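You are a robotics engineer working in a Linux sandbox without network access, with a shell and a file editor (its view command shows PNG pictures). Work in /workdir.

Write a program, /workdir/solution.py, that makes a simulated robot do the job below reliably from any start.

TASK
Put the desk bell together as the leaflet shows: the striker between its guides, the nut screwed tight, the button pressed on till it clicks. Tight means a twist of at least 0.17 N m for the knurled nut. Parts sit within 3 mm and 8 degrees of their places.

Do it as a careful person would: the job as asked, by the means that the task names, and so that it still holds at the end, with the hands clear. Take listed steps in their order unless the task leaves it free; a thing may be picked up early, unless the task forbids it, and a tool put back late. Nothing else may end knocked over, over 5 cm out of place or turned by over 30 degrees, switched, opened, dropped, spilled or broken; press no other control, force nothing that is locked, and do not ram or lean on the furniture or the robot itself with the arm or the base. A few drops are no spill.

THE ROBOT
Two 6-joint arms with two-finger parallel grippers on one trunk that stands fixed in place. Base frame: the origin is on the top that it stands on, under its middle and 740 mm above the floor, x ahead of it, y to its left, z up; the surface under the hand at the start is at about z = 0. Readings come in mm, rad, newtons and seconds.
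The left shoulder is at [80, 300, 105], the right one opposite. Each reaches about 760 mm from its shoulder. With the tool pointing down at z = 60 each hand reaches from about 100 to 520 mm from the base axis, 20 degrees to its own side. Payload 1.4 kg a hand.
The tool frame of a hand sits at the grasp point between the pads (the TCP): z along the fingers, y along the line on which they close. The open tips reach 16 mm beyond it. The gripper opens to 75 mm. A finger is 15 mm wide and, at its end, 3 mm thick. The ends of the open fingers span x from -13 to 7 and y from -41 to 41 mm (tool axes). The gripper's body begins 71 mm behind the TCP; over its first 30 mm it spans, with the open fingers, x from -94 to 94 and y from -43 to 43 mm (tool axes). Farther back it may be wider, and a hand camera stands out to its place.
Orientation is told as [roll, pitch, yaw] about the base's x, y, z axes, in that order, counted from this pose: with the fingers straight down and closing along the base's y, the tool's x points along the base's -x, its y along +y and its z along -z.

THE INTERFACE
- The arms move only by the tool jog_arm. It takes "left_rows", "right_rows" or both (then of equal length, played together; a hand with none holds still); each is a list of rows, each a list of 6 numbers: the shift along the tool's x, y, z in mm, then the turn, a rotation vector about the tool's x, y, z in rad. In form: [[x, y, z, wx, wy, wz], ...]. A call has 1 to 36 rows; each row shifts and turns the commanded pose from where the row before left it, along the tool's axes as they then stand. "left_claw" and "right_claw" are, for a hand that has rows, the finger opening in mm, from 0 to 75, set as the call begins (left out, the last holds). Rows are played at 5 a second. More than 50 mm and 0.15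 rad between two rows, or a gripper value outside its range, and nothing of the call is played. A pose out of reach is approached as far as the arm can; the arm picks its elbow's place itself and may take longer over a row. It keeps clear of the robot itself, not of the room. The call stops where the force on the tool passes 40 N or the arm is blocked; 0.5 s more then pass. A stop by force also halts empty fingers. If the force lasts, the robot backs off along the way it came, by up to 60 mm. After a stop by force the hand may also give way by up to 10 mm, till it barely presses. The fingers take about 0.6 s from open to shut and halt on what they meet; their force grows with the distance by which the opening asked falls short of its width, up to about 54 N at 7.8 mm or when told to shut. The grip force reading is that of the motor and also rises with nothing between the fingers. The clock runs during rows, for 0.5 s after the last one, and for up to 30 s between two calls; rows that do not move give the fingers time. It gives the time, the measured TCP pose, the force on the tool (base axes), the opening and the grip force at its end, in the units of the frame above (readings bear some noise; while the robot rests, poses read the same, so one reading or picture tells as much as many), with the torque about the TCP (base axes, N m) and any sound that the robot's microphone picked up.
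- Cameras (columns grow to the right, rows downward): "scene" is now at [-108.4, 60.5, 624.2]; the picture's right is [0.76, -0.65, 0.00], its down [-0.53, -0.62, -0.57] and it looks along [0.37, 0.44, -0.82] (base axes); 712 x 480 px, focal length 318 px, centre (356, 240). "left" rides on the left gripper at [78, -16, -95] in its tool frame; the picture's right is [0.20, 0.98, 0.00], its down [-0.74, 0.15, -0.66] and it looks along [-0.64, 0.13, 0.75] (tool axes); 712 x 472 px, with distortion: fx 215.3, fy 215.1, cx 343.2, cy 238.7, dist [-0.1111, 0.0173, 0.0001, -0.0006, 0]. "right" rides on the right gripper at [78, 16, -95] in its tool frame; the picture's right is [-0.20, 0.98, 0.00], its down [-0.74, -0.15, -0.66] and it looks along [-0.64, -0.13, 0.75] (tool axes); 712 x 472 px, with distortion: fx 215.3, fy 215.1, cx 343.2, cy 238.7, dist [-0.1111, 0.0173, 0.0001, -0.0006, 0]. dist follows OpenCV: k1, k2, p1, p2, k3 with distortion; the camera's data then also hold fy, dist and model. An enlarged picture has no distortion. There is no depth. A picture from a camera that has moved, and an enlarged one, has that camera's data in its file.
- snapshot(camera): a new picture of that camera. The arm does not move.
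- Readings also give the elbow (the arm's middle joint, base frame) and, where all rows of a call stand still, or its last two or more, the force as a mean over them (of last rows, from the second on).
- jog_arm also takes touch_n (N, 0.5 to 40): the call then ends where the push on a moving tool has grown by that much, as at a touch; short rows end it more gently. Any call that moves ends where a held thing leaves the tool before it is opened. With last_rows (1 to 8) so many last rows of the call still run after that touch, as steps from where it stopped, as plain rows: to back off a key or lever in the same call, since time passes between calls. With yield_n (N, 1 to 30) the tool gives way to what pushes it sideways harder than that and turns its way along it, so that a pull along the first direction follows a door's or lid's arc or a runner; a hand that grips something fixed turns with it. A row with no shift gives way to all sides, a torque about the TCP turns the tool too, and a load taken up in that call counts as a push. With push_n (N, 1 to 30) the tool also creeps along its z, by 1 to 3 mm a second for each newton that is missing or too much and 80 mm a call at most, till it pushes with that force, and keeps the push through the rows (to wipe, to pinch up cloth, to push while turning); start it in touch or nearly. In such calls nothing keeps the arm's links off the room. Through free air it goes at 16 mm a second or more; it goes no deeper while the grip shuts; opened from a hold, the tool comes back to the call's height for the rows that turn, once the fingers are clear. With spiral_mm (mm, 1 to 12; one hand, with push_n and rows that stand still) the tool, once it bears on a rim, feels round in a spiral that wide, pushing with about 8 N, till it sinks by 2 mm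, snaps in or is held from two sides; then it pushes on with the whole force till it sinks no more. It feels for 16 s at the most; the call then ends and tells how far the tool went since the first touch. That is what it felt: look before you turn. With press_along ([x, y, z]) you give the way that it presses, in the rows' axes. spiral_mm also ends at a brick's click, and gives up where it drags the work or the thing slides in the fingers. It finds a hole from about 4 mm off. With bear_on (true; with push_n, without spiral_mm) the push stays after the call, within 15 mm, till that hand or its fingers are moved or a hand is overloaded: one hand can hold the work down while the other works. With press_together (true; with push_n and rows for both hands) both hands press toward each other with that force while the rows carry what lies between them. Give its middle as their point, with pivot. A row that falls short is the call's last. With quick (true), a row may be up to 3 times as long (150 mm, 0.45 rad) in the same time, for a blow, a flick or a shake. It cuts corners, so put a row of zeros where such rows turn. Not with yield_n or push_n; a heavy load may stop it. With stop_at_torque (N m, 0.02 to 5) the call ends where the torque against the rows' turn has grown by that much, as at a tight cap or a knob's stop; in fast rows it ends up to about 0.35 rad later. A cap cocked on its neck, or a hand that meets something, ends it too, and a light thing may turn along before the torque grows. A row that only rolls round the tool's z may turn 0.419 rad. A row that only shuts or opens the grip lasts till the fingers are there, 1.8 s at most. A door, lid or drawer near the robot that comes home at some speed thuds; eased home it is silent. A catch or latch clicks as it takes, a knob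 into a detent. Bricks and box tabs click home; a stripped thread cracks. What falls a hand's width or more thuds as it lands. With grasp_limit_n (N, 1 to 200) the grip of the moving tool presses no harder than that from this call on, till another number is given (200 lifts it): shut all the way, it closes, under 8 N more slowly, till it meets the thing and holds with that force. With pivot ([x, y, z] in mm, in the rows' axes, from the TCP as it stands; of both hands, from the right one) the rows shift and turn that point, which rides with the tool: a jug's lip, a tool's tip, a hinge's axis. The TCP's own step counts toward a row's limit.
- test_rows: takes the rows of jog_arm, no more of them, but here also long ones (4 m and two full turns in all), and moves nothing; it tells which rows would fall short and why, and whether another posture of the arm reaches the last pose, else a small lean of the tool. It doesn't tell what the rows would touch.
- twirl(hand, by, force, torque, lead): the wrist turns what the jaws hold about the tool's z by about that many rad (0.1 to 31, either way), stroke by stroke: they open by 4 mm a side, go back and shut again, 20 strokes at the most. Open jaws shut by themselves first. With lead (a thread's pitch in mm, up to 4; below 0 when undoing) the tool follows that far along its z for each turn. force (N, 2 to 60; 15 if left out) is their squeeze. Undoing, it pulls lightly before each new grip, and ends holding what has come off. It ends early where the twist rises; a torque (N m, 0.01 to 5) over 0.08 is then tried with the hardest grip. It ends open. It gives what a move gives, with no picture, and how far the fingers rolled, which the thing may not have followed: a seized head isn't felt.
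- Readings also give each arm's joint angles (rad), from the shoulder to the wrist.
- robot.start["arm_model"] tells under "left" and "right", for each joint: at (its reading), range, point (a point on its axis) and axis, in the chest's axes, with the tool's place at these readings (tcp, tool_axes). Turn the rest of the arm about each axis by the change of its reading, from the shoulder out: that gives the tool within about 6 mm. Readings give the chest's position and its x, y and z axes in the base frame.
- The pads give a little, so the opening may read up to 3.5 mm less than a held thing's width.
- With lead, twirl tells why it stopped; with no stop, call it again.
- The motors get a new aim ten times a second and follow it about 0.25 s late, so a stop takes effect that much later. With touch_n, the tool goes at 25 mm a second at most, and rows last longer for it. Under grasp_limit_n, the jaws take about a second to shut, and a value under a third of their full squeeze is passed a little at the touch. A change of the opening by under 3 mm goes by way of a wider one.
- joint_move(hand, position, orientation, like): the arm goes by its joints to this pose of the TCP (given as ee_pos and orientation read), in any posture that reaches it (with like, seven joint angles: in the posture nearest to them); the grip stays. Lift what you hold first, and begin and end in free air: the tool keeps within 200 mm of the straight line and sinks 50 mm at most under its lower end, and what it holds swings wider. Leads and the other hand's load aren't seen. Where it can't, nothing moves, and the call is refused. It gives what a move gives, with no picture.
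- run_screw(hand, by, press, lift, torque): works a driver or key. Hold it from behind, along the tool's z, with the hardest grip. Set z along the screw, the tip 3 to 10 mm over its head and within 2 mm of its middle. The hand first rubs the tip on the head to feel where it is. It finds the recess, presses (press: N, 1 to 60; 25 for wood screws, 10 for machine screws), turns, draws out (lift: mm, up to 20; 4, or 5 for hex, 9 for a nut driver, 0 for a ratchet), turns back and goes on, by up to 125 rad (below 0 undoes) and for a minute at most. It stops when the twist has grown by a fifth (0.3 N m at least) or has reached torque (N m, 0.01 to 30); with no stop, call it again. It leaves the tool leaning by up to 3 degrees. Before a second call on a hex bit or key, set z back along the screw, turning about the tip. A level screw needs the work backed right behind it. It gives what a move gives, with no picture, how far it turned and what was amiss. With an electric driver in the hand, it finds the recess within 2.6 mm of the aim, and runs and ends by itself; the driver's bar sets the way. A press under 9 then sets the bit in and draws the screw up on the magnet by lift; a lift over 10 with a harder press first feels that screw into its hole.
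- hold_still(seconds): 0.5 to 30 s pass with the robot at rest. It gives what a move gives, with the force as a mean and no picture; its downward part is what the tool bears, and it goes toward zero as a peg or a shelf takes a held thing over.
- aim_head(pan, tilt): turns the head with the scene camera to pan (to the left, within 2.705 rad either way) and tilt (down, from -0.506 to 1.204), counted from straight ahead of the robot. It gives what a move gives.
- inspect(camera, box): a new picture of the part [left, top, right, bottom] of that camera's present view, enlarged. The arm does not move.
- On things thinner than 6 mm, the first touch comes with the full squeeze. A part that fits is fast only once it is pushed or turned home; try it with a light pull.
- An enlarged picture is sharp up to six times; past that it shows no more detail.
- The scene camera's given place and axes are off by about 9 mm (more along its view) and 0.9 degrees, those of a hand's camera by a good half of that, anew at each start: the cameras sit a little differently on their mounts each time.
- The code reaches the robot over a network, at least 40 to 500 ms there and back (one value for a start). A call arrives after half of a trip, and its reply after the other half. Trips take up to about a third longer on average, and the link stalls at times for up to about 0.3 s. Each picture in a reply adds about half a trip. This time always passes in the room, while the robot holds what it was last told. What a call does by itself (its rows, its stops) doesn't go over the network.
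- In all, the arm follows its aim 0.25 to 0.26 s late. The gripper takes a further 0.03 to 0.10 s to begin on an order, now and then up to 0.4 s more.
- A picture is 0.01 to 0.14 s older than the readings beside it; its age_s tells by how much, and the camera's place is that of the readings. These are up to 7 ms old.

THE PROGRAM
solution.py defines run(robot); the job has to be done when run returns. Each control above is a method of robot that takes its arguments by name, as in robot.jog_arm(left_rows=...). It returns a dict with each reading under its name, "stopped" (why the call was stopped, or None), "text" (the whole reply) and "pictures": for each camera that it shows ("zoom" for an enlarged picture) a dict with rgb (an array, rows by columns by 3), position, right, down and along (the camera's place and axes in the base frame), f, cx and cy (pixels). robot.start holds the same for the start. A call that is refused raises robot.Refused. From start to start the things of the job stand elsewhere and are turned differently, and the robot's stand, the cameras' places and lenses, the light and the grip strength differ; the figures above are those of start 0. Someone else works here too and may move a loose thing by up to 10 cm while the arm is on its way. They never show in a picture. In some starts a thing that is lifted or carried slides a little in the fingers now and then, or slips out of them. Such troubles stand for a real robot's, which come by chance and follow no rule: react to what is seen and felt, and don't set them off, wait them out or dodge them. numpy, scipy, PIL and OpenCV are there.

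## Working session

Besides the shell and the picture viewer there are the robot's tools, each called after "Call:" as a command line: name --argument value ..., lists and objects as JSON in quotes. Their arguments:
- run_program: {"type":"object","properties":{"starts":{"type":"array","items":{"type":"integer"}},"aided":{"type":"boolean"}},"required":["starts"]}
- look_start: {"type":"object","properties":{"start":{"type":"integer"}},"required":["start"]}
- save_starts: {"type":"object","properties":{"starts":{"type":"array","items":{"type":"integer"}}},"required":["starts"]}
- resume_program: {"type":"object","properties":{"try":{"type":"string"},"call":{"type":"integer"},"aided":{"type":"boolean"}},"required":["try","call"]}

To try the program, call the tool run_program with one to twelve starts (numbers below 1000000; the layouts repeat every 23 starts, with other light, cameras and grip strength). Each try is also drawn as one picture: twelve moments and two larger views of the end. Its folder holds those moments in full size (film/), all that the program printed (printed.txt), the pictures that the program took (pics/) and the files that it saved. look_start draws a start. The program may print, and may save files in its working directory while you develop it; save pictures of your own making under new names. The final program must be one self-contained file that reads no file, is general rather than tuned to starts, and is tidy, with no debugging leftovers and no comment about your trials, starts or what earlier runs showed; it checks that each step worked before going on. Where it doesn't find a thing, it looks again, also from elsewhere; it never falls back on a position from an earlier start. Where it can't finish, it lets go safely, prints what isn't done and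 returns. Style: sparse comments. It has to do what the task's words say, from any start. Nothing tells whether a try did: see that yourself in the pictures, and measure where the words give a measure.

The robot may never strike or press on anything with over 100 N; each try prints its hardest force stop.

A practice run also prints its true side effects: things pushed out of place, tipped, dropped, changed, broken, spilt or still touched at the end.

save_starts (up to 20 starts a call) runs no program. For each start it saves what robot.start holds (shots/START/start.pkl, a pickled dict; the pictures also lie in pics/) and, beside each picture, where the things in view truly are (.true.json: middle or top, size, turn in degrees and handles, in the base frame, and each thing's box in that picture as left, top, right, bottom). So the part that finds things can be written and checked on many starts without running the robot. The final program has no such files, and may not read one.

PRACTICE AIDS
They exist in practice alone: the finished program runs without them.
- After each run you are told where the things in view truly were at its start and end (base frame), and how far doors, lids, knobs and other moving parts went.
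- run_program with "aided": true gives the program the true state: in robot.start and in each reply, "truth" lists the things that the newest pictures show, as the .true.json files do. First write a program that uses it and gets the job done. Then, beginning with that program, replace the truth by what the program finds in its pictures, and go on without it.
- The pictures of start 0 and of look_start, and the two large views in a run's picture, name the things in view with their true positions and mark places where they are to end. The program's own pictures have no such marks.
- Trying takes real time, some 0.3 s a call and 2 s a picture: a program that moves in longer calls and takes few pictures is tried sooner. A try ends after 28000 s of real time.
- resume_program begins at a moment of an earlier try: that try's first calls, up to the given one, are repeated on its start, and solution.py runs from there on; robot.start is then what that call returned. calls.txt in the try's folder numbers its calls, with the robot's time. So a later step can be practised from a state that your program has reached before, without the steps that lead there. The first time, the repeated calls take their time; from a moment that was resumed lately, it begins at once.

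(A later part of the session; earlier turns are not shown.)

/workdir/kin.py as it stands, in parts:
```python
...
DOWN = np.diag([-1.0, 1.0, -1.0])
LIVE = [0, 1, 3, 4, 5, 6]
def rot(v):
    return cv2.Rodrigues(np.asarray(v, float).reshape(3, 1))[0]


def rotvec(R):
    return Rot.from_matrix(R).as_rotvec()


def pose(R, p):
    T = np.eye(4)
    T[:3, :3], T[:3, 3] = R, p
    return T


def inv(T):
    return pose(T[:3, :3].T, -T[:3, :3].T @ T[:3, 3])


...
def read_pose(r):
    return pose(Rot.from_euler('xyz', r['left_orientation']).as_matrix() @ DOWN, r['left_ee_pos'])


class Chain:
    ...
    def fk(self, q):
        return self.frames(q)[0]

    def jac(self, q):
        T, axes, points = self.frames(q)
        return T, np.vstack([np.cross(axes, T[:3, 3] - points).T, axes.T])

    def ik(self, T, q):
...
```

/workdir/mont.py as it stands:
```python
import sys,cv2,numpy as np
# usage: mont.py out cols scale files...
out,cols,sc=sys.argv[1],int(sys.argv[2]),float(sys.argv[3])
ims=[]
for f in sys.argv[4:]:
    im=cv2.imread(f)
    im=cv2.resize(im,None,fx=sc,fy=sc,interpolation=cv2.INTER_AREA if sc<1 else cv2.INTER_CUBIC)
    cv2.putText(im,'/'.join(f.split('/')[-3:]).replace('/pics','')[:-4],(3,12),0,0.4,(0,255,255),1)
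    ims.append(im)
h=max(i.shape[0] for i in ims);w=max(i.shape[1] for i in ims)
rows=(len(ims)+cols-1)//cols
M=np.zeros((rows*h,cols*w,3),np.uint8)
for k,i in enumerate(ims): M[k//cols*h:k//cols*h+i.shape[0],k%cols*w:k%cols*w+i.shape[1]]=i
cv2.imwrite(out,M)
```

View /workdir/tmp/m.png

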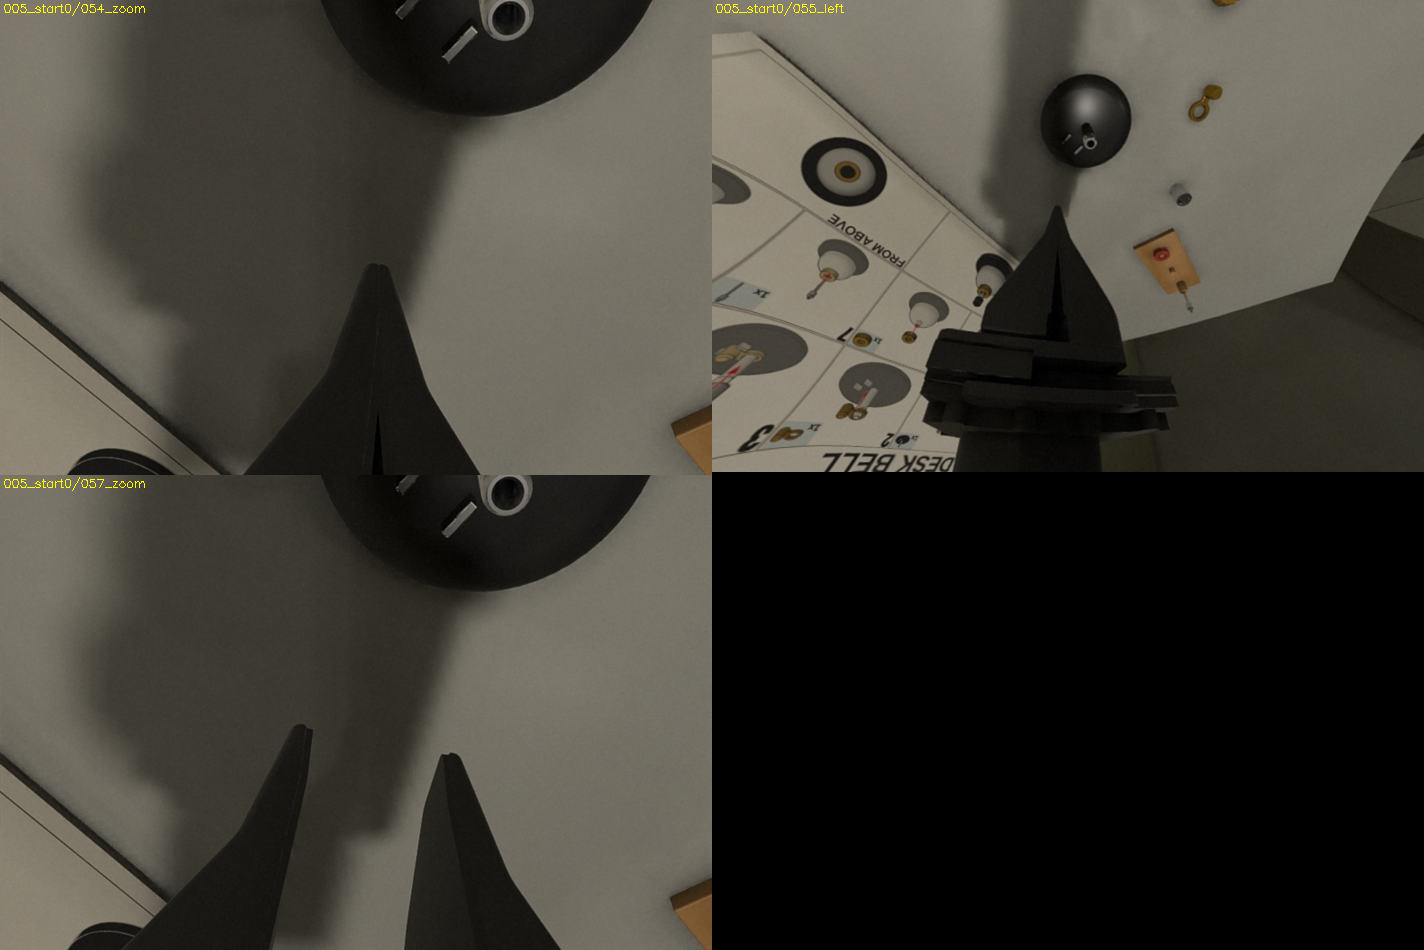

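Call:
run_program --starts '[0,2]'

```text
start 0: the program ran to its end; ended at 240 s after 268 calls; force stops 0; side effects: none; picture: runs/006_start0/film.png
truly, at the start (base frame, mm): bell foot middle [376.0, 316.0, 28.0], turned -31.0 degrees; bell striker middle [333.0, 417.0, 8.0], turned 178.0 degrees; bell spacer middle [422.0, 439.0, 11.0], turned 176.0 degrees; fibre washer middle [515.0, 464.0, 16.0], turned -131.0 degrees; bell gong middle [199.0, 180.0, 14.0], turned 120.0 degrees; bell plunger middle [581.0, 539.0, 36.0], turned -131.0 degrees; knurled nut middle [257.0, 392.0, 5.0], turned -163.0 degrees; bell button middle [155.0, 297.0, 6.0], turned 129.0 degrees; bell leaflet middle [563.0, 111.0, 133.0], turned -135.0 degrees; bell parts board middle [548.0, 502.0, 13.0], turned -131.0 degrees
truly, at the end (base frame, mm): bell foot middle [376.0, 316.0, 28.0], turned -31.0 degrees; bell striker middle [333.0, 417.0, 8.0], turned 178.0 degrees; bell spacer middle [422.0, 439.0, 11.0], turned 176.0 degrees; fibre washer middle [515.0, 464.0, 16.0], turned -131.0 degrees; bell gong middle [199.0, 180.0, 14.0], turned 120.0 degrees; bell plunger middle [581.0, 539.0, 36.0], turned -131.0 degrees; knurled nut middle [257.0, 392.0, 5.0], turned -163.0 degrees; bell button middle [155.0, 297.0, 6.0], turned 129.0 degrees; bell parts board middle [548.0, 502.0, 13.0], turned -131.0 degrees; bell leaflet middle [563.0, 111.0, 133.0], turned -135.0 degrees
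[-0.32742792  0.30373035  1.45380866  1.38395371  1.57081953 -0.02753862]
[-0.83295885 -0.08783953  1.8892608   1.34007045  1.57081898  0.06693043]
[-0.51568213  0.67308277  0.89023094  0.97823685  1.56190881 -0.01303602]

start 2: the program ran to its end; ended at 324 s after 268 calls; force stops 0; side effects: none; picture: runs/006_start2/film.png
truly, at the start (base frame, mm): bell foot middle [413.0, 333.0, 28.0], turned 160.0 degrees; bell striker middle [418.0, 502.0, 8.0], turned -34.0 degrees; bell spacer middle [273.0, 352.0, 11.0], turned 157.0 degrees; fibre washer middle [490.0, 439.0, 16.0], turned -155.0 degrees; bell gong middle [307.0, 270.0, 14.0], turned -77.0 degrees; bell plunger middle [581.0, 480.0, 36.0], turned -155.0 degrees; knurled nut middle [230.0, 397.0, 5.0], turned -108.0 degrees; bell button middle [128.0, 243.0, 6.0], turned -107.0 degrees; bell parts board middle [536.0, 460.0, 13.0], turned -155.0 degrees
truly, at the end (base frame, mm): bell foot middle [413.0, 333.0, 28.0], turned 160.0 degrees; bell striker middle [418.0, 502.0, 8.0], turned -34.0 degrees; bell spacer middle [273.0, 352.0, 11.0], turned 157.0 degrees; fibre washer middle [490.0, 439.0, 16.0], turned -155.0 degrees; bell gong middle [307.0, 270.0, 14.0], turned -77.0 degrees; bell plunger middle [581.0, 480.0, 36.0], turned -155.0 degrees; knurled nut middle [230.0, 397.0, 5.0], turned -108.0 degrees; bell button middle [128.0, 243.0, 6.0], turned -107.0 degrees; bell parts board middle [536.0, 460.0, 13.0], turned -155.0 degrees; bell leaflet middle [563.0, 134.0, 133.0], turned -130.0 degrees
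[-0.32787815  0.30332017  1.45474504  1.38347533  1.5707883  -0.0279169 ]
[-0.8339308  -0.08787852  1.88987233  1.33954543  1.57078907  0.06603043]
[-0.51611192  0.67231045  0.89146467  0.97782614  1.56167846 -0.01333229]
```

```bash
cd /workdir; ls runs/006_start0; python3 -c "import matplotlib; print(matplotlib.__version__)"; pip list 2>/dev/null | head -40; cat > an1.py <<'E'
import pickle,numpy as np
from kin import *
np.set_printoptions(precision=4,suppress=True,linewidth=160)
for s in (0,2):
    st=pickle.load(open(f'shots/{s}/start.pkl','rb'))
    ch=Chain(st)
    am,log=pickle.load(open(f'runs/006_start{s}/log.pkl','rb'))
    Qc=np.array([l[1] for l in log]); Qr=np.array([np.array(l[2]['left_joint angles'])[LIVE] for l in log])
    Qp=np.array([ch.ik(read_pose(l[2]),l[1]) for l in log])
    print('pose-ik minus joint reading mean',(Qp-Qr).mean(0),'sd',(Qp-Qr).std(0))
    E=np.array([ch.fk(q)[:3,3]-l[2]['left_ee_pos'] for q,l in zip(Qr,log)]); print(E.mean(0),E.std(0))
    tau=np.array([ch.jac(q)[1].T@np.r_[np.array(l[2]['left_wrist_force'])/1000,l[2]['left_ft_torque']] for q,l in zip(Qp,log)])
    for j in range(6):
        A=np.c_[(Qc-Qp)[:,j],np.ones(len(Qc))]; c=np.linalg.lstsq(A,tau[:,j],rcond=None)[0]; print(j,c,(A@c-tau[:,j]).std())
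    np.savez(f'tmp/j{s}.npz',Qc=Qc,Qp=Qp,tau=tau)
    if s==0:
        for i in range(1,51): print(i,((Qc[i]-Qc[1])*1000).round(0),((Qc[i]-Qp[i])*1000).round(1))
E
python3 an1.py
```

```text
calls.txt
film
film.png
log.pkl
pics
printed.txt
solution.py
pose-ik minus joint reading mean [ 0.0008  0.0006 -0.0012  0.0006  0.0002  0.0007] sd [0.0008 0.0011 0.0016 0.0012 0.0009 0.0009]
[-0.2301  0.149  -0.0897] [0.2162 0.2522 0.2608]
0 [-21.9255   0.0702] 0.21354118337795863
1 [-10.7662   0.12  ] 0.5715798024358176
2 [-38.0431  -0.0063] 0.694285471746411
3 [-1.6715  0.0277] 0.6759096215634223
4 [ 0.964  -0.0058] 0.1204903224499466
5 [-4.0041  0.0046] 0.04221566987399423
1 [0. 0. 0. 0. 0. 0.] [ -6.3  20.4 -27.1  30.1  11.2  21.7]
2 [4. 4. 4. 6. 6. 6.] [ -2.6  24.7 -19.5  27.4  16.7  16.4]
3 [ 8.  8.  8. 12. 12. 12.] [  0.2  22.8 -15.8  24.8  18.1  14.2]
4 [12. 12. 12. 18. 18. 18.] [  3.3  21.4 -10.7  24.2  21.8  12.3]
5 [16. 16. 16. 24. 24. 24.] [ 5.2 25.5 -7.8 28.3 20.8 16.2]
6 [20. 20. 20. 30. 30. 30.] [ 8.8 23.8 -4.6 26.9 19.7 16.8]
7 [24. 24. 24. 36. 36. 36.] [10.1 17.8  2.  22.2 16.9 11.1]
8 [28. 28. 28. 42. 42. 42.] [11.7 22.9  3.1 27.  22.9 16.7]
9 [32. 32. 32. 48. 48. 48.] [10.4 15.7  7.  21.  18.7 10.4]
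10 [36. 36. 36. 54. 54. 54.] [ 9.3 18.4 11.8 22.4 17.7 16.3]
11 [40. 40. 40. 60. 60. 60.] [ 9.4 22.1  6.1 26.8 17.9 10.5]
12 [44. 44. 44. 66. 66. 66.] [11.7 24.   9.7 26.2 21.2 14.8]
13 [48. 48. 48. 72. 72. 72.] [ 9.6 24.1 12.9 21.3 17.2 14.8]
14 [44. 44. 44. 66. 66. 66.] [ 5.4 17.5  9.7 13.1 10.4  8.6]
15 [40. 40. 40. 60. 60. 60.] [ 3.1 14.7  4.6  9.   4.4  2.3]
16 [36. 36. 36. 54. 54. 54.] [ 1.2 10.6 -0.8  4.5 -0.6 -3.7]
17 [32. 32. 32. 48. 48. 48.] [-1.2  7.1 -4.8  0.3 -4.1 -6.1]
18 [28. 28. 28. 42. 42. 42.] [-2.8  3.  -6.9 -5.4 -9.4 -9.7]
19 [24. 24. 24. 36. 36. 36.] [ -7.1  -1.9  -9.7 -11.5 -15.9 -11. ]
20 [20. 20. 20. 30. 30. 30.] [ -7.8  -4.5 -15.3 -15.1 -20.1 -15.7]
21 [16. 16. 16. 24. 24. 24.] [ -5.7  -8.4 -18.7 -18.1 -17.5  -8.7]
22 [12. 12. 12. 18. 18. 18.] [ -8.  -13.4 -20.6 -20.  -14.9 -11. ]
23 [ 8.  8.  8. 12. 12. 12.] [ -8.7 -16.2 -22.3 -19.5 -16.  -15.7]
24 [4. 4. 4. 6. 6. 6.] [ -8.3 -19.5 -16.9 -21.4 -15.7 -12.3]
25 [0. 0. 0. 0. 0. 0.] [ -6.1 -21.9 -21.  -18.8 -17.1 -10.1]
26 [-4. -4. -4. -6. -6. -6.] [ -5.4 -26.7 -24.1 -17.1 -17.  -14.4]
27 [ -8.  -8.  -8. -12. -12. -12.] [ -8.3 -25.  -27.2 -12.7 -18.  -12.3]
28 [-12. -12. -12. -18. -18. -18.] [ -6.8 -28.5 -19.8 -18.7 -16.9  -8.8]
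29 [-16. -16. -16. -24. -24. -24.] [ -8.5 -27.5 -22.9 -15.9 -17.4 -15.5]
30 [-20. -20. -20. -30. -30. -30.] [ -9.5 -29.8 -19.2 -17.5 -19.8 -12.5]
31 [-24. -24. -24. -36. -36. -36.] [ -7.  -29.2 -20.9 -18.8 -17.2 -13.9]
32 [-28. -28. -28. -42. -42. -42.] [ -7.5 -28.5 -23.5 -17.4 -17.2  -9.5]
33 [-32. -32. -32. -48. -48. -48.] [ -3.8 -32.  -24.7 -19.3 -15.6 -11.8]
34 [-36. -36. -36. -54. -54. -54.] [ -8.  -27.1 -23.4 -15.7 -18.9 -14.1]
35 [-40. -40. -40. -60. -60. -60.] [ -2.6 -26.1 -25.3 -13.9 -15.1 -10.7]
36 [-44. -44. -44. -66. -66. -66.] [ -5.3 -28.8 -26.9 -14.9 -18.9 -10.6]
37 [-48. -48. -48. -72. -72. -72.] [ -4.2 -31.1 -18.7 -19.8 -16.7  -7.6]
38 [-44. -44. -44. -66. -66. -66.] [ -0.  -26.  -13.9 -12.8  -9.4  -1.4]
39 [-40. -40. -40. -60. -60. -60.] [  2.4 -21.5 -11.4  -5.7  -5.5   4. ]
40 [-36. -36. -36. -54. -54. -54.] [  3.1 -17.7  -6.4  -1.4   0.3   8.7]
41 [-32. -32. -32. -48. -48. -48.] [  5.3 -14.   -2.4   4.2   4.   13. ]
42 [-28. -28. -28. -42. -42. -42.] [  9.  -10.6   2.2   9.3   9.6  15.7]
43 [-24. -24. -24. -36. -36. -36.] [11.  -6.7  5.9 15.9 16.  15.7]
44 [-20. -20. -20. -30. -30. -30.] [12.1 -2.3  8.9 20.9 21.3 15.8]
45 [-16. -16. -16. -24. -24. -24.] [10.5 -0.1 15.4 18.1 18.8 12.3]
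46 [-12. -12. -12. -18. -18. -18.] [11.8  4.8 13.4 19.7 19.7 12.7]
47 [ -8.  -8.  -8. -12. -12. -12.] [10.2  7.2 14.4 19.4 24.  18.1]
48 [-4. -4. -4. -6. -6. -6.] [10.4 12.4 12.6 22.9 18.2 17.4]
49 [0. 0. 0. 0. 0. 0.] [10.6 16.5 12.3 21.5 18.1 13.6]
50 [ 11. -18. -37. -58.  38.  50.] [ 11.4  -0.4 -24.9 -24.8  23.5  20. ]
pose-ik minus joint reading mean [ 0.0001  0.0001 -0.0002  0.0001  0.      0.0001] sd [0.0008 0.0011 0.0015 0.0012 0.0009 0.0008]
[-0.0105  0.0347 -0.0147] [0.2266 0.2692 0.2796]
0 [-22.1203   0.0245] 0.2002007055545348
1 [-10.8133   0.1052] 0.5329052389072835
2 [-38.1583   0.0387] 0.6665411043966468
3 [-4.7511  0.0515] 0.6660122703504494
4 [1.4529 0.0057] 0.1281616821501261
5 [-3.999   0.0014] 0.046644928809432856Traceback (most recent call last):
  File "<string>", line 1, in <module>
    import matplotlib; print(matplotlib.__version__)
    ^^^^^^^^^^^^^^^^^
ModuleNotFoundError: No module named 'matplotlib'
```

```bash
cd /workdir; cat > an2.py <<'E'
import numpy as np,cv2
np.set_printoptions(precision=1,suppress=True,linewidth=160)
M=np.full((2*330,6*260,3),255,np.uint8)
for si,s in enumerate((0,2)):
    d=np.load(f'tmp/j{s}.npz');Qc,Qp=d['Qc'],d['Qp']
    for blk in range(3):
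        i0=1+blk*89
        idx=np.arange(i0+49,i0+89)
        mv=(Qp[idx]-Qp[idx-1])*1000; e=(Qc[idx]-Qp[idx])*1000; want=(Qc[idx]-Qp[idx-1])*1000
        out=[]
        for j in range(6):
            p=mv[:,j]>6;n=mv[:,j]<-6
            out.append(f"{e[p,j].mean():5.1f}±{e[p,j].std():.1f} {e[n,j].mean():5.1f}±{e[n,j].std():.1f}")
            for w,m in zip(want[:,j],e[:,j]):
                cv2.circle(M,(int(j*260+130+w*1.1),int(si*330+165-m*4)),2,[(255,0,0),(0,160,0),(0,0,255)][blk],-1)
            cv2.line(M,(j*260,si*330+165),(j*260+250,si*330+165),(0,0,0));cv2.line(M,(j*260+130,si*330),(j*260+130,si*330+320),(0,0,0))
        print(s,blk,' | '.join(out))
cv2.imwrite('tmp/m.png',M)
E
python3 an2.py; python3 -c "
import importlib
for m in ['numba','sklearn','torch','skimage','mujoco','cffi']:
    print(m, importlib.util.find_spec(m) is not None)" ; which gcc
```

```text
0 0  10.1±2.2  -4.6±2.5 |  21.3±0.2 -34.5±3.1 |  14.2±5.6 -21.1±4.6 |  25.9±5.1 -23.0±3.7 |  21.8±7.5 -20.1±4.8 |  18.5±5.6 -15.5±5.7
0 1  10.1±2.6  -5.2±4.0 |  12.3±3.7 -24.1±2.7 |  17.0±3.6 -18.5±5.7 |  25.7±3.6 -26.1±4.6 |  24.3±2.7 -19.6±4.7 |  14.7±12.6 -13.6±2.8
0 2   8.1±2.9  -2.5±1.8 |  27.2±2.0   nan±nan |   7.9±15.8 -13.2±7.2 |  22.1±7.8 -28.4±6.1 |  23.4±4.8 -17.9±5.3 |  15.0±3.6 -15.5±3.6
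2 0   8.7±2.9  -5.7±2.5 |  16.9±3.1 -30.1±3.4 |  17.8±5.5 -19.8±5.3 |  18.4±6.1 -21.2±6.7 |  17.4±9.8 -18.8±4.5 |  17.8±6.1 -16.0±5.0
2 1  11.4±3.9  -7.4±4.5 |  10.7±4.0 -23.9±4.7 |  18.4±5.6 -19.8±6.0 |  22.7±3.9 -21.7±5.3 |  19.6±6.7 -17.6±4.5 |  13.8±10.2 -13.2±6.0
2 2   7.6±2.4  -3.8±3.1 |  29.4±6.5 -28.4±0.0 |   6.7±8.0 -16.8±8.0 |  20.9±7.5 -20.7±14.7 |  16.8±9.6 -17.9±4.6 |  15.4±3.8 -15.4±3.1/workdir/an2.py:13: RuntimeWarning: Mean of empty slice.
  out.append(f"{e[p,j].mean():5.1f}±{e[p,j].std():.1f} {e[n,j].mean():5.1f}±{e[n,j].std():.1f}")
numpy/_core/_methods.py:144: RuntimeWarning: invalid value encountered in scalar divide
  ret = ret.dtype.type(ret / rcount)
numpy/_core/_methods.py:222: RuntimeWarning: Degrees of freedom <= 0 for slice
  ret = _var(a, axis=axis, dtype=dtype, out=out, ddof=ddof,
numpy/_core/_methods.py:180: RuntimeWarning: invalid value encountered in divide
  arrmean = um.true_divide(arrmean, div, out=arrmean,
numpy/_core/_methods.py:214: RuntimeWarning: invalid value encountered in scalar divide
  ret = ret.dtype.type(ret / rcount)
Traceback (most recent call last):
  File "<string>", line 4, in <module>
    print(m, importlib.util.find_spec(m) is not None)
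             ^^^^^^^^^^^^^^
AttributeError: module 'importlib' has no attribute 'util'
which: no gcc in (/usr/local/sbin:/usr/local/bin:/usr/sbin:/usr/bin:/sbin:/bin)
```

View /workdir/tmp/m.png

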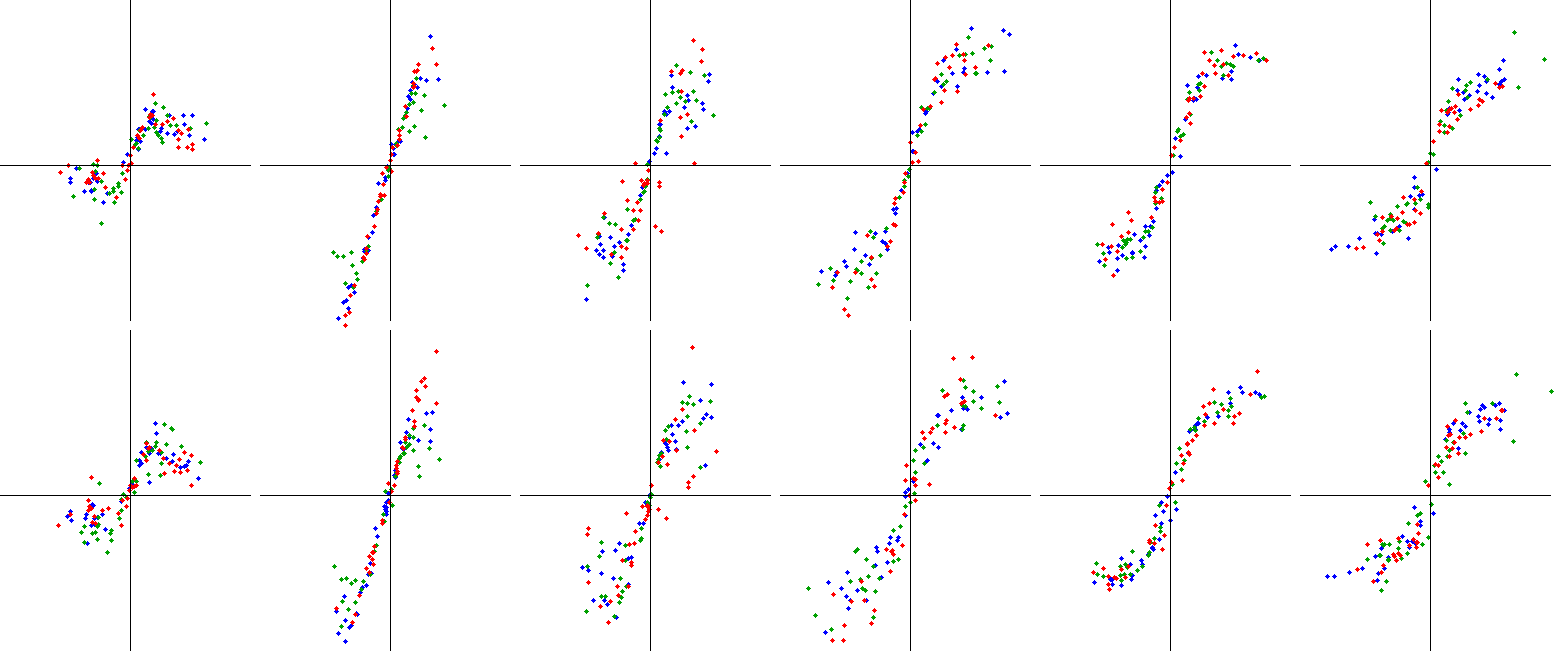

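```bash
cd /workdir; ls shots/3/pics; python3 mont.py tmp/m.png 4 0.6 $(for s in 2 3 4 5 6 7 8 9 10 11 12 13 14 15 16 17 18 19 20 21 22 23 24 25; do echo shots/$s/pics/000_scene.png; done)
```

```text
000_left.json
000_left.png
000_left.true.json
000_right.json
000_right.png
000_right.true.json
000_scene.json
000_scene.png
000_scene.true.json
```

View /workdir/tmp/m.png

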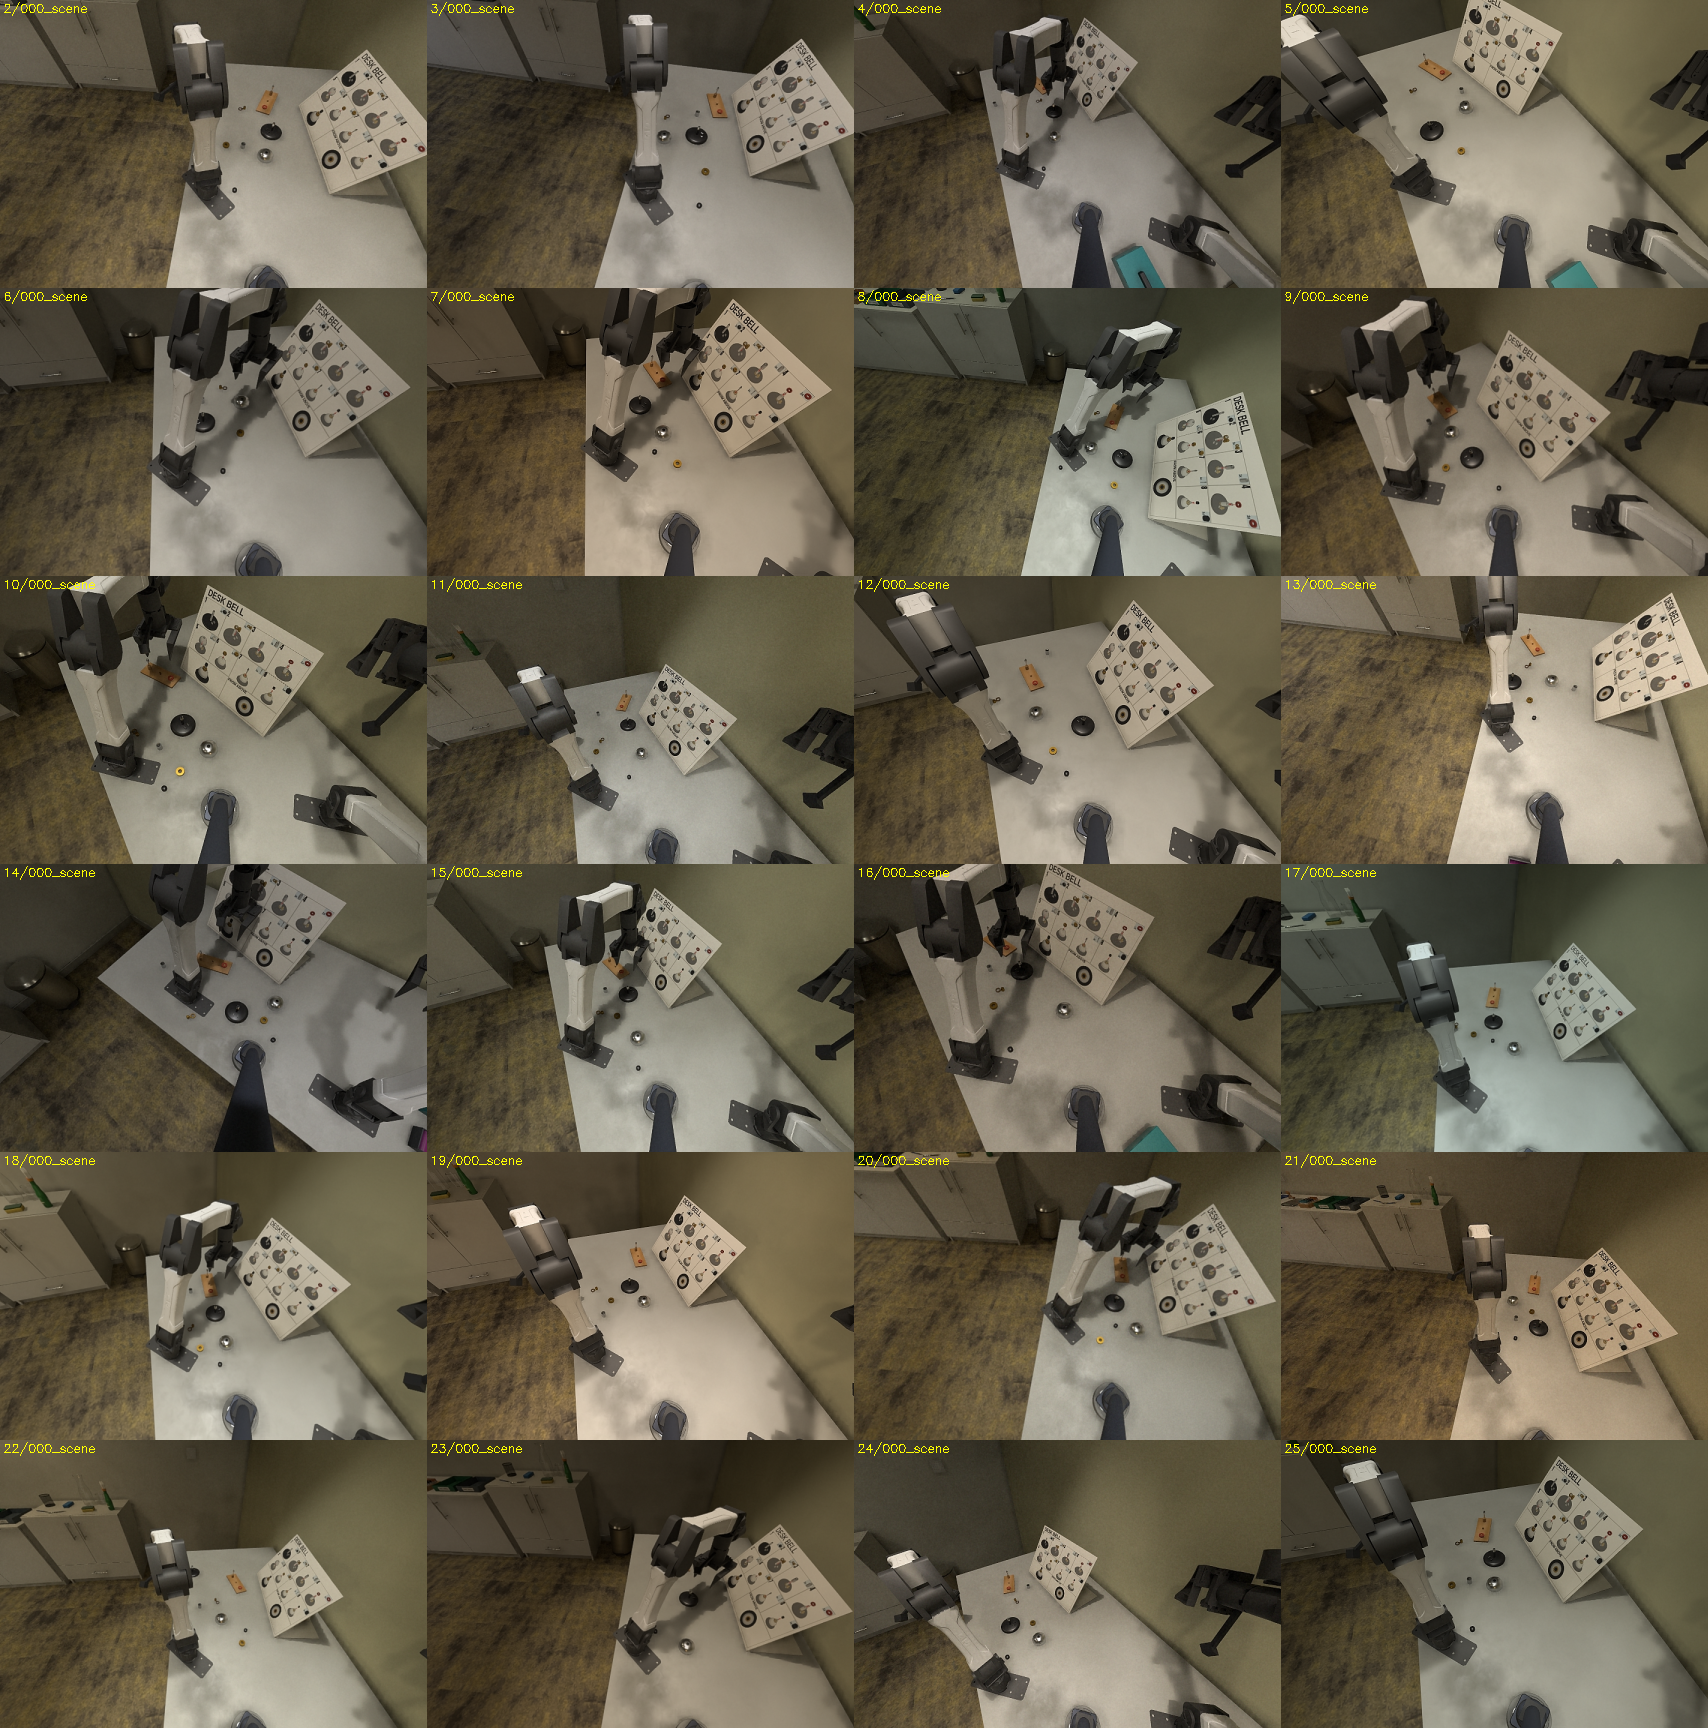

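```bash
cd /workdir; cat > arm0.py <<'E'

BAND = np.array([8.0, 25.0, 17.0, 22.0, 19.0, 14.5]) / 1000
BIAS = np.array([2.0, -4.0, -3.0, 1.0, 1.0, 1.0]) / 1000


def tool(p, yaw, tilt):
    return pose(rot([0, 0, yaw]) @ rot([0, -tilt, 0]) @ DOWN, p)


def project(pic, X):
    d = np.asarray(X, float) - pic['position']
    return np.array([pic['cx'], pic['cy']]) + pic['f'] * np.array([d @ pic['right'], d @ pic['down']]) / (d @ pic['along'])


class Arm:
    def __init__(self, robot):
        self.robot, self.chain = robot, Chain(robot.start)
        self.q = self.chain.q0.copy()
        self.take(robot.start)
        self.qc, self.Tc = self.q.copy(), self.T.copy()
        self.log = []

    def take(self, r):
        self.r, self.T = r, read_pose(r)
        self.q = self.chain.ik(self.T, np.array(r['left_joint angles'])[LIVE])
        return r

    def play(self, qs, **kw):
        for i in range(0, len(qs), 36):
            rows = []
            for q in qs[i:i + 36]:
                T = self.chain.fk(q)
                D = inv(self.Tc) @ T
                rows.append([float(x) for x in np.r_[D[:3, 3], rotvec(D[:3, :3])]])
                self.qc, self.Tc = q, T
            r = self.take(self.robot.jog_arm(left_rows=rows, **kw))
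            self.log.append((self.qc.copy(), self.q.copy(), {k: v for k, v in r.items() if k != 'pictures'}))
            if r['stopped']:
                print(r['text'])
                break
        return r

    def go(self, q, **kw):
        d = q - self.q
        qc = q + BIAS + BAND * np.sign(d) * (np.abs(d) > 0.003)
        n = int(max(2, np.ceil(np.linalg.norm(self.chain.fk(qc)[:3, 3] - self.Tc[:3, 3]) / 20), np.ceil(np.abs(qc - self.qc).max() / 0.06)))
        return self.play([self.qc + (qc - self.qc) * (0.5 - 0.5 * np.cos(np.pi * k / n)) for k in range(1, n + 1)], **kw)

    def goto(self, T, **kw):
        a = np.arctan2(T[1, 3] - 300, T[0, 3] - 60)
        q = self.chain.ik(T, [-a, 0.3, 1.4, 1.2, 1.57, 0])
        if q is None or (q > self.chain.hi - 0.03).any() or (q < self.chain.lo + 0.03).any():
            print('no ik', T[:3, 3], q)
            return False
        self.go(q, **kw)
        return True

    def zoom(self, X, k=6):
        T = self.T
        R = np.array([[0.20, 0.98, 0], [-0.74, 0.15, -0.66], [-0.64, 0.13, 0.75]])
        d = R @ ((inv(T) @ np.r_[X, 1])[:3] - [78, -16, -95])
        p = self.robot.start['pictures']['left']
        u = np.array([p['cx'], p['cy']]) + p['f'] * d[:2] / d[2]
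        w, h = 356 / k, 236 / k
        u = np.clip(u, [w, h], [712 - w, 472 - h])
        return self.robot.inspect(camera='left', box=[int(u[0] - w), int(u[1] - h), int(u[0] + w), int(u[1] + h)])['pictures']['zoom']
E
cat > exp.py <<'E'
import pickle
def run(robot):
    A=Arm(robot)
    P={t['name'].split()[-1]:np.array(t['centre']) for t in robot.start['truth']}
    shots=[]
    def shot(tag,X,k):
        p=A.zoom(X,k); shots.append((tag,A.q.copy(),A.T.copy(),p))
    def yaw(X): return np.arctan2(X[1]-300,X[0]-60)
    A.goto(tool([380,330,140],0,0.1))
    for name,h,k,tilt in [('foot',110,2,0),('striker',40,3,0),('spacer',50,3,0),('washer',70,3,0.35),('plunger',100,2,0.7),('nut',40,3,0),('gong',60,2,0),('button',50,3,-0.0)]:
        X=P[name]
        for dy in (0,0.9):
            y=yaw(X)+dy+(0.7 if name=='button' else 0)
            if name=='plunger': y=yaw(X)+dy/3
            if not A.goto(tool([X[0],X[1],max(h,120)],y,tilt+0.1*(tilt>0))): continue
            if not A.goto(tool([X[0],X[1],h],y,tilt)): continue
            print(name,A.T[:3,3]-[X[0],X[1],h])
            shot(name,X,k)
            if name=='foot':
                shot('post',X+[0,0,15],5); 
            if name=='plunger':
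                shot('ptop',X+[0,0,18],5); shot('pbot',X+[0,0,-10],5); 
            shots.append(('wide',A.q.copy(),A.T.copy(),robot.snapshot(camera='left')['pictures']['left']))
            A.goto(tool([X[0],X[1],max(h,120)],y,tilt+0.1*(tilt>0)))
    X=P['foot']
    A.goto(tool([X[0],X[1],130],0,0))
    A.goto(tool([X[0]+20,X[1],110],0,0.6))
    shot('foot',X,2); shot('post',X+[0,0,15],5)
    pickle.dump((A.log,shots),open('log.pkl','wb'))
E
cat kin.py arm0.py exp.py > solution.py
```

```text
(no output)
```

Call:
run_program --starts '[0]' --aided true

```text
start 0: the program ran to its end; ended at 107 s after 81 calls; force stops 0; side effects: none; picture: runs/007_start0/film.png
truly, at the start (base frame, mm): bell foot middle [376.0, 316.0, 28.0], turned -31.0 degrees; bell striker middle [333.0, 417.0, 8.0], turned 178.0 degrees; bell spacer middle [422.0, 439.0, 11.0], turned 176.0 degrees; fibre washer middle [515.0, 464.0, 16.0], turned -131.0 degrees; bell gong middle [199.0, 180.0, 14.0], turned 120.0 degrees; bell plunger middle [581.0, 539.0, 36.0], turned -131.0 degrees; knurled nut middle [257.0, 392.0, 5.0], turned -163.0 degrees; bell button middle [155.0, 297.0, 6.0], turned 129.0 degrees; bell leaflet middle [563.0, 111.0, 133.0], turned -135.0 degrees; bell parts board middle [548.0, 502.0, 13.0], turned -131.0 degrees
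truly, at the end (base frame, mm): bell foot middle [376.0, 316.0, 28.0], turned -31.0 degrees; bell striker middle [333.0, 417.0, 8.0], turned 178.0 degrees; bell spacer middle [422.0, 439.0, 11.0], turned 176.0 degrees; fibre washer middle [515.0, 464.0, 16.0], turned -131.0 degrees; bell gong middle [199.0, 180.0, 14.0], turned 120.0 degrees; knurled nut middle [257.0, 392.0, 5.0], turned -163.0 degrees; bell button middle [155.0, 297.0, 6.0], turned 129.0 degrees; bell leaflet middle [563.0, 111.0, 133.0], turned -135.0 degrees; bell parts board middle [548.0, 502.0, 13.0], turned -131.0 degrees
foot [-1.1 -0.6  0.9]
foot [-0.4 -1.1  0.2]
striker [-0.8  0.   0.5]
striker [-0.7 -2.1  0. ]
no ik [422. 439. 120.] [-3.66089201e-01  6.72198684e-01  9.44050505e-01  1.52524284e+00
  1.57081936e+00  4.18482446e-04]
spacer [-1.1  0.4  1.7]
washer [-2.6 -0.4 -0.1]
washer [-3.4  0.6  0.1]
plunger [ 0.2 -0.6 -1.4]
plunger [ 0.9 -0.9  2.4]
nut [-0.8 -0.6 -1.2]
nut [-0.4  0.3 -1.1]
gong [-2.2  1.6  0. ]
gong [-2.5 -0.4  0.3]
button [ 8.5 -6.9  4.3]
no ik [155. 297. 120.] [-0.40520232 -0.66964755  2.28758265  1.52354394  1.57081977  1.16311852]
```

```bash
cd /workdir; cat > view.py <<'E'
import pickle,sys,cv2,numpy as np
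def mont(ims,out,cols=2,sc=1.0,labels=None,gain=None):
    o=[]
    for k,im in enumerate(ims):
        im=np.ascontiguousarray(im[...,::-1]) if im.ndim==3 else cv2.cvtColor(im,cv2.COLOR_GRAY2BGR)
        if gain: im=(255*np.clip(im/255.*gain,0,1)**0.75).astype(np.uint8)
        im=cv2.resize(im,None,fx=sc,fy=sc,interpolation=cv2.INTER_AREA if sc<1 else cv2.INTER_CUBIC)
        if labels: cv2.putText(im,str(labels[k]),(3,12),0,0.45,(0,255,255),1)
        o.append(im)
    h=max(i.shape[0] for i in o);w=max(i.shape[1] for i in o)
    M=np.zeros(((len(o)+cols-1)//cols*h,cols*w,3),np.uint8)
    for k,i in enumerate(o): M[k//cols*h:k//cols*h+i.shape[0],k%cols*w:k%cols*w+i.shape[1]]=i
    cv2.imwrite(out,M)
E
python3 -c "
from view import *
log,sh=pickle.load(open('runs/007_start0/log.pkl','rb'))
I=[i for i,s in enumerate(sh) if s[0]!='wide']
print([(i,sh[i][0]) for i in I])
for n,J in enumerate([I[:4]+I[-2:],I[4:7]+I[15:17]+I[19:20],I[7:12]+I[17:18]]):
    mont([sh[i][3]['rgb'] for i in J],f'tmp/m{n}.png',2,1,[(i,sh[i][0]) for i in J],1.3)
"
```

```text
[(0, 'foot'), (1, 'post'), (3, 'foot'), (4, 'post'), (6, 'striker'), (8, 'striker'), (10, 'spacer'), (12, 'washer'), (14, 'washer'), (16, 'plunger'), (17, 'ptop'), (18, 'pbot'), (20, 'plunger'), (21, 'ptop'), (22, 'pbot'), (24, 'nut'), (26, 'nut'), (28, 'gong'), (30, 'gong'), (32, 'button'), (34, 'foot'), (35, 'post')]
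```

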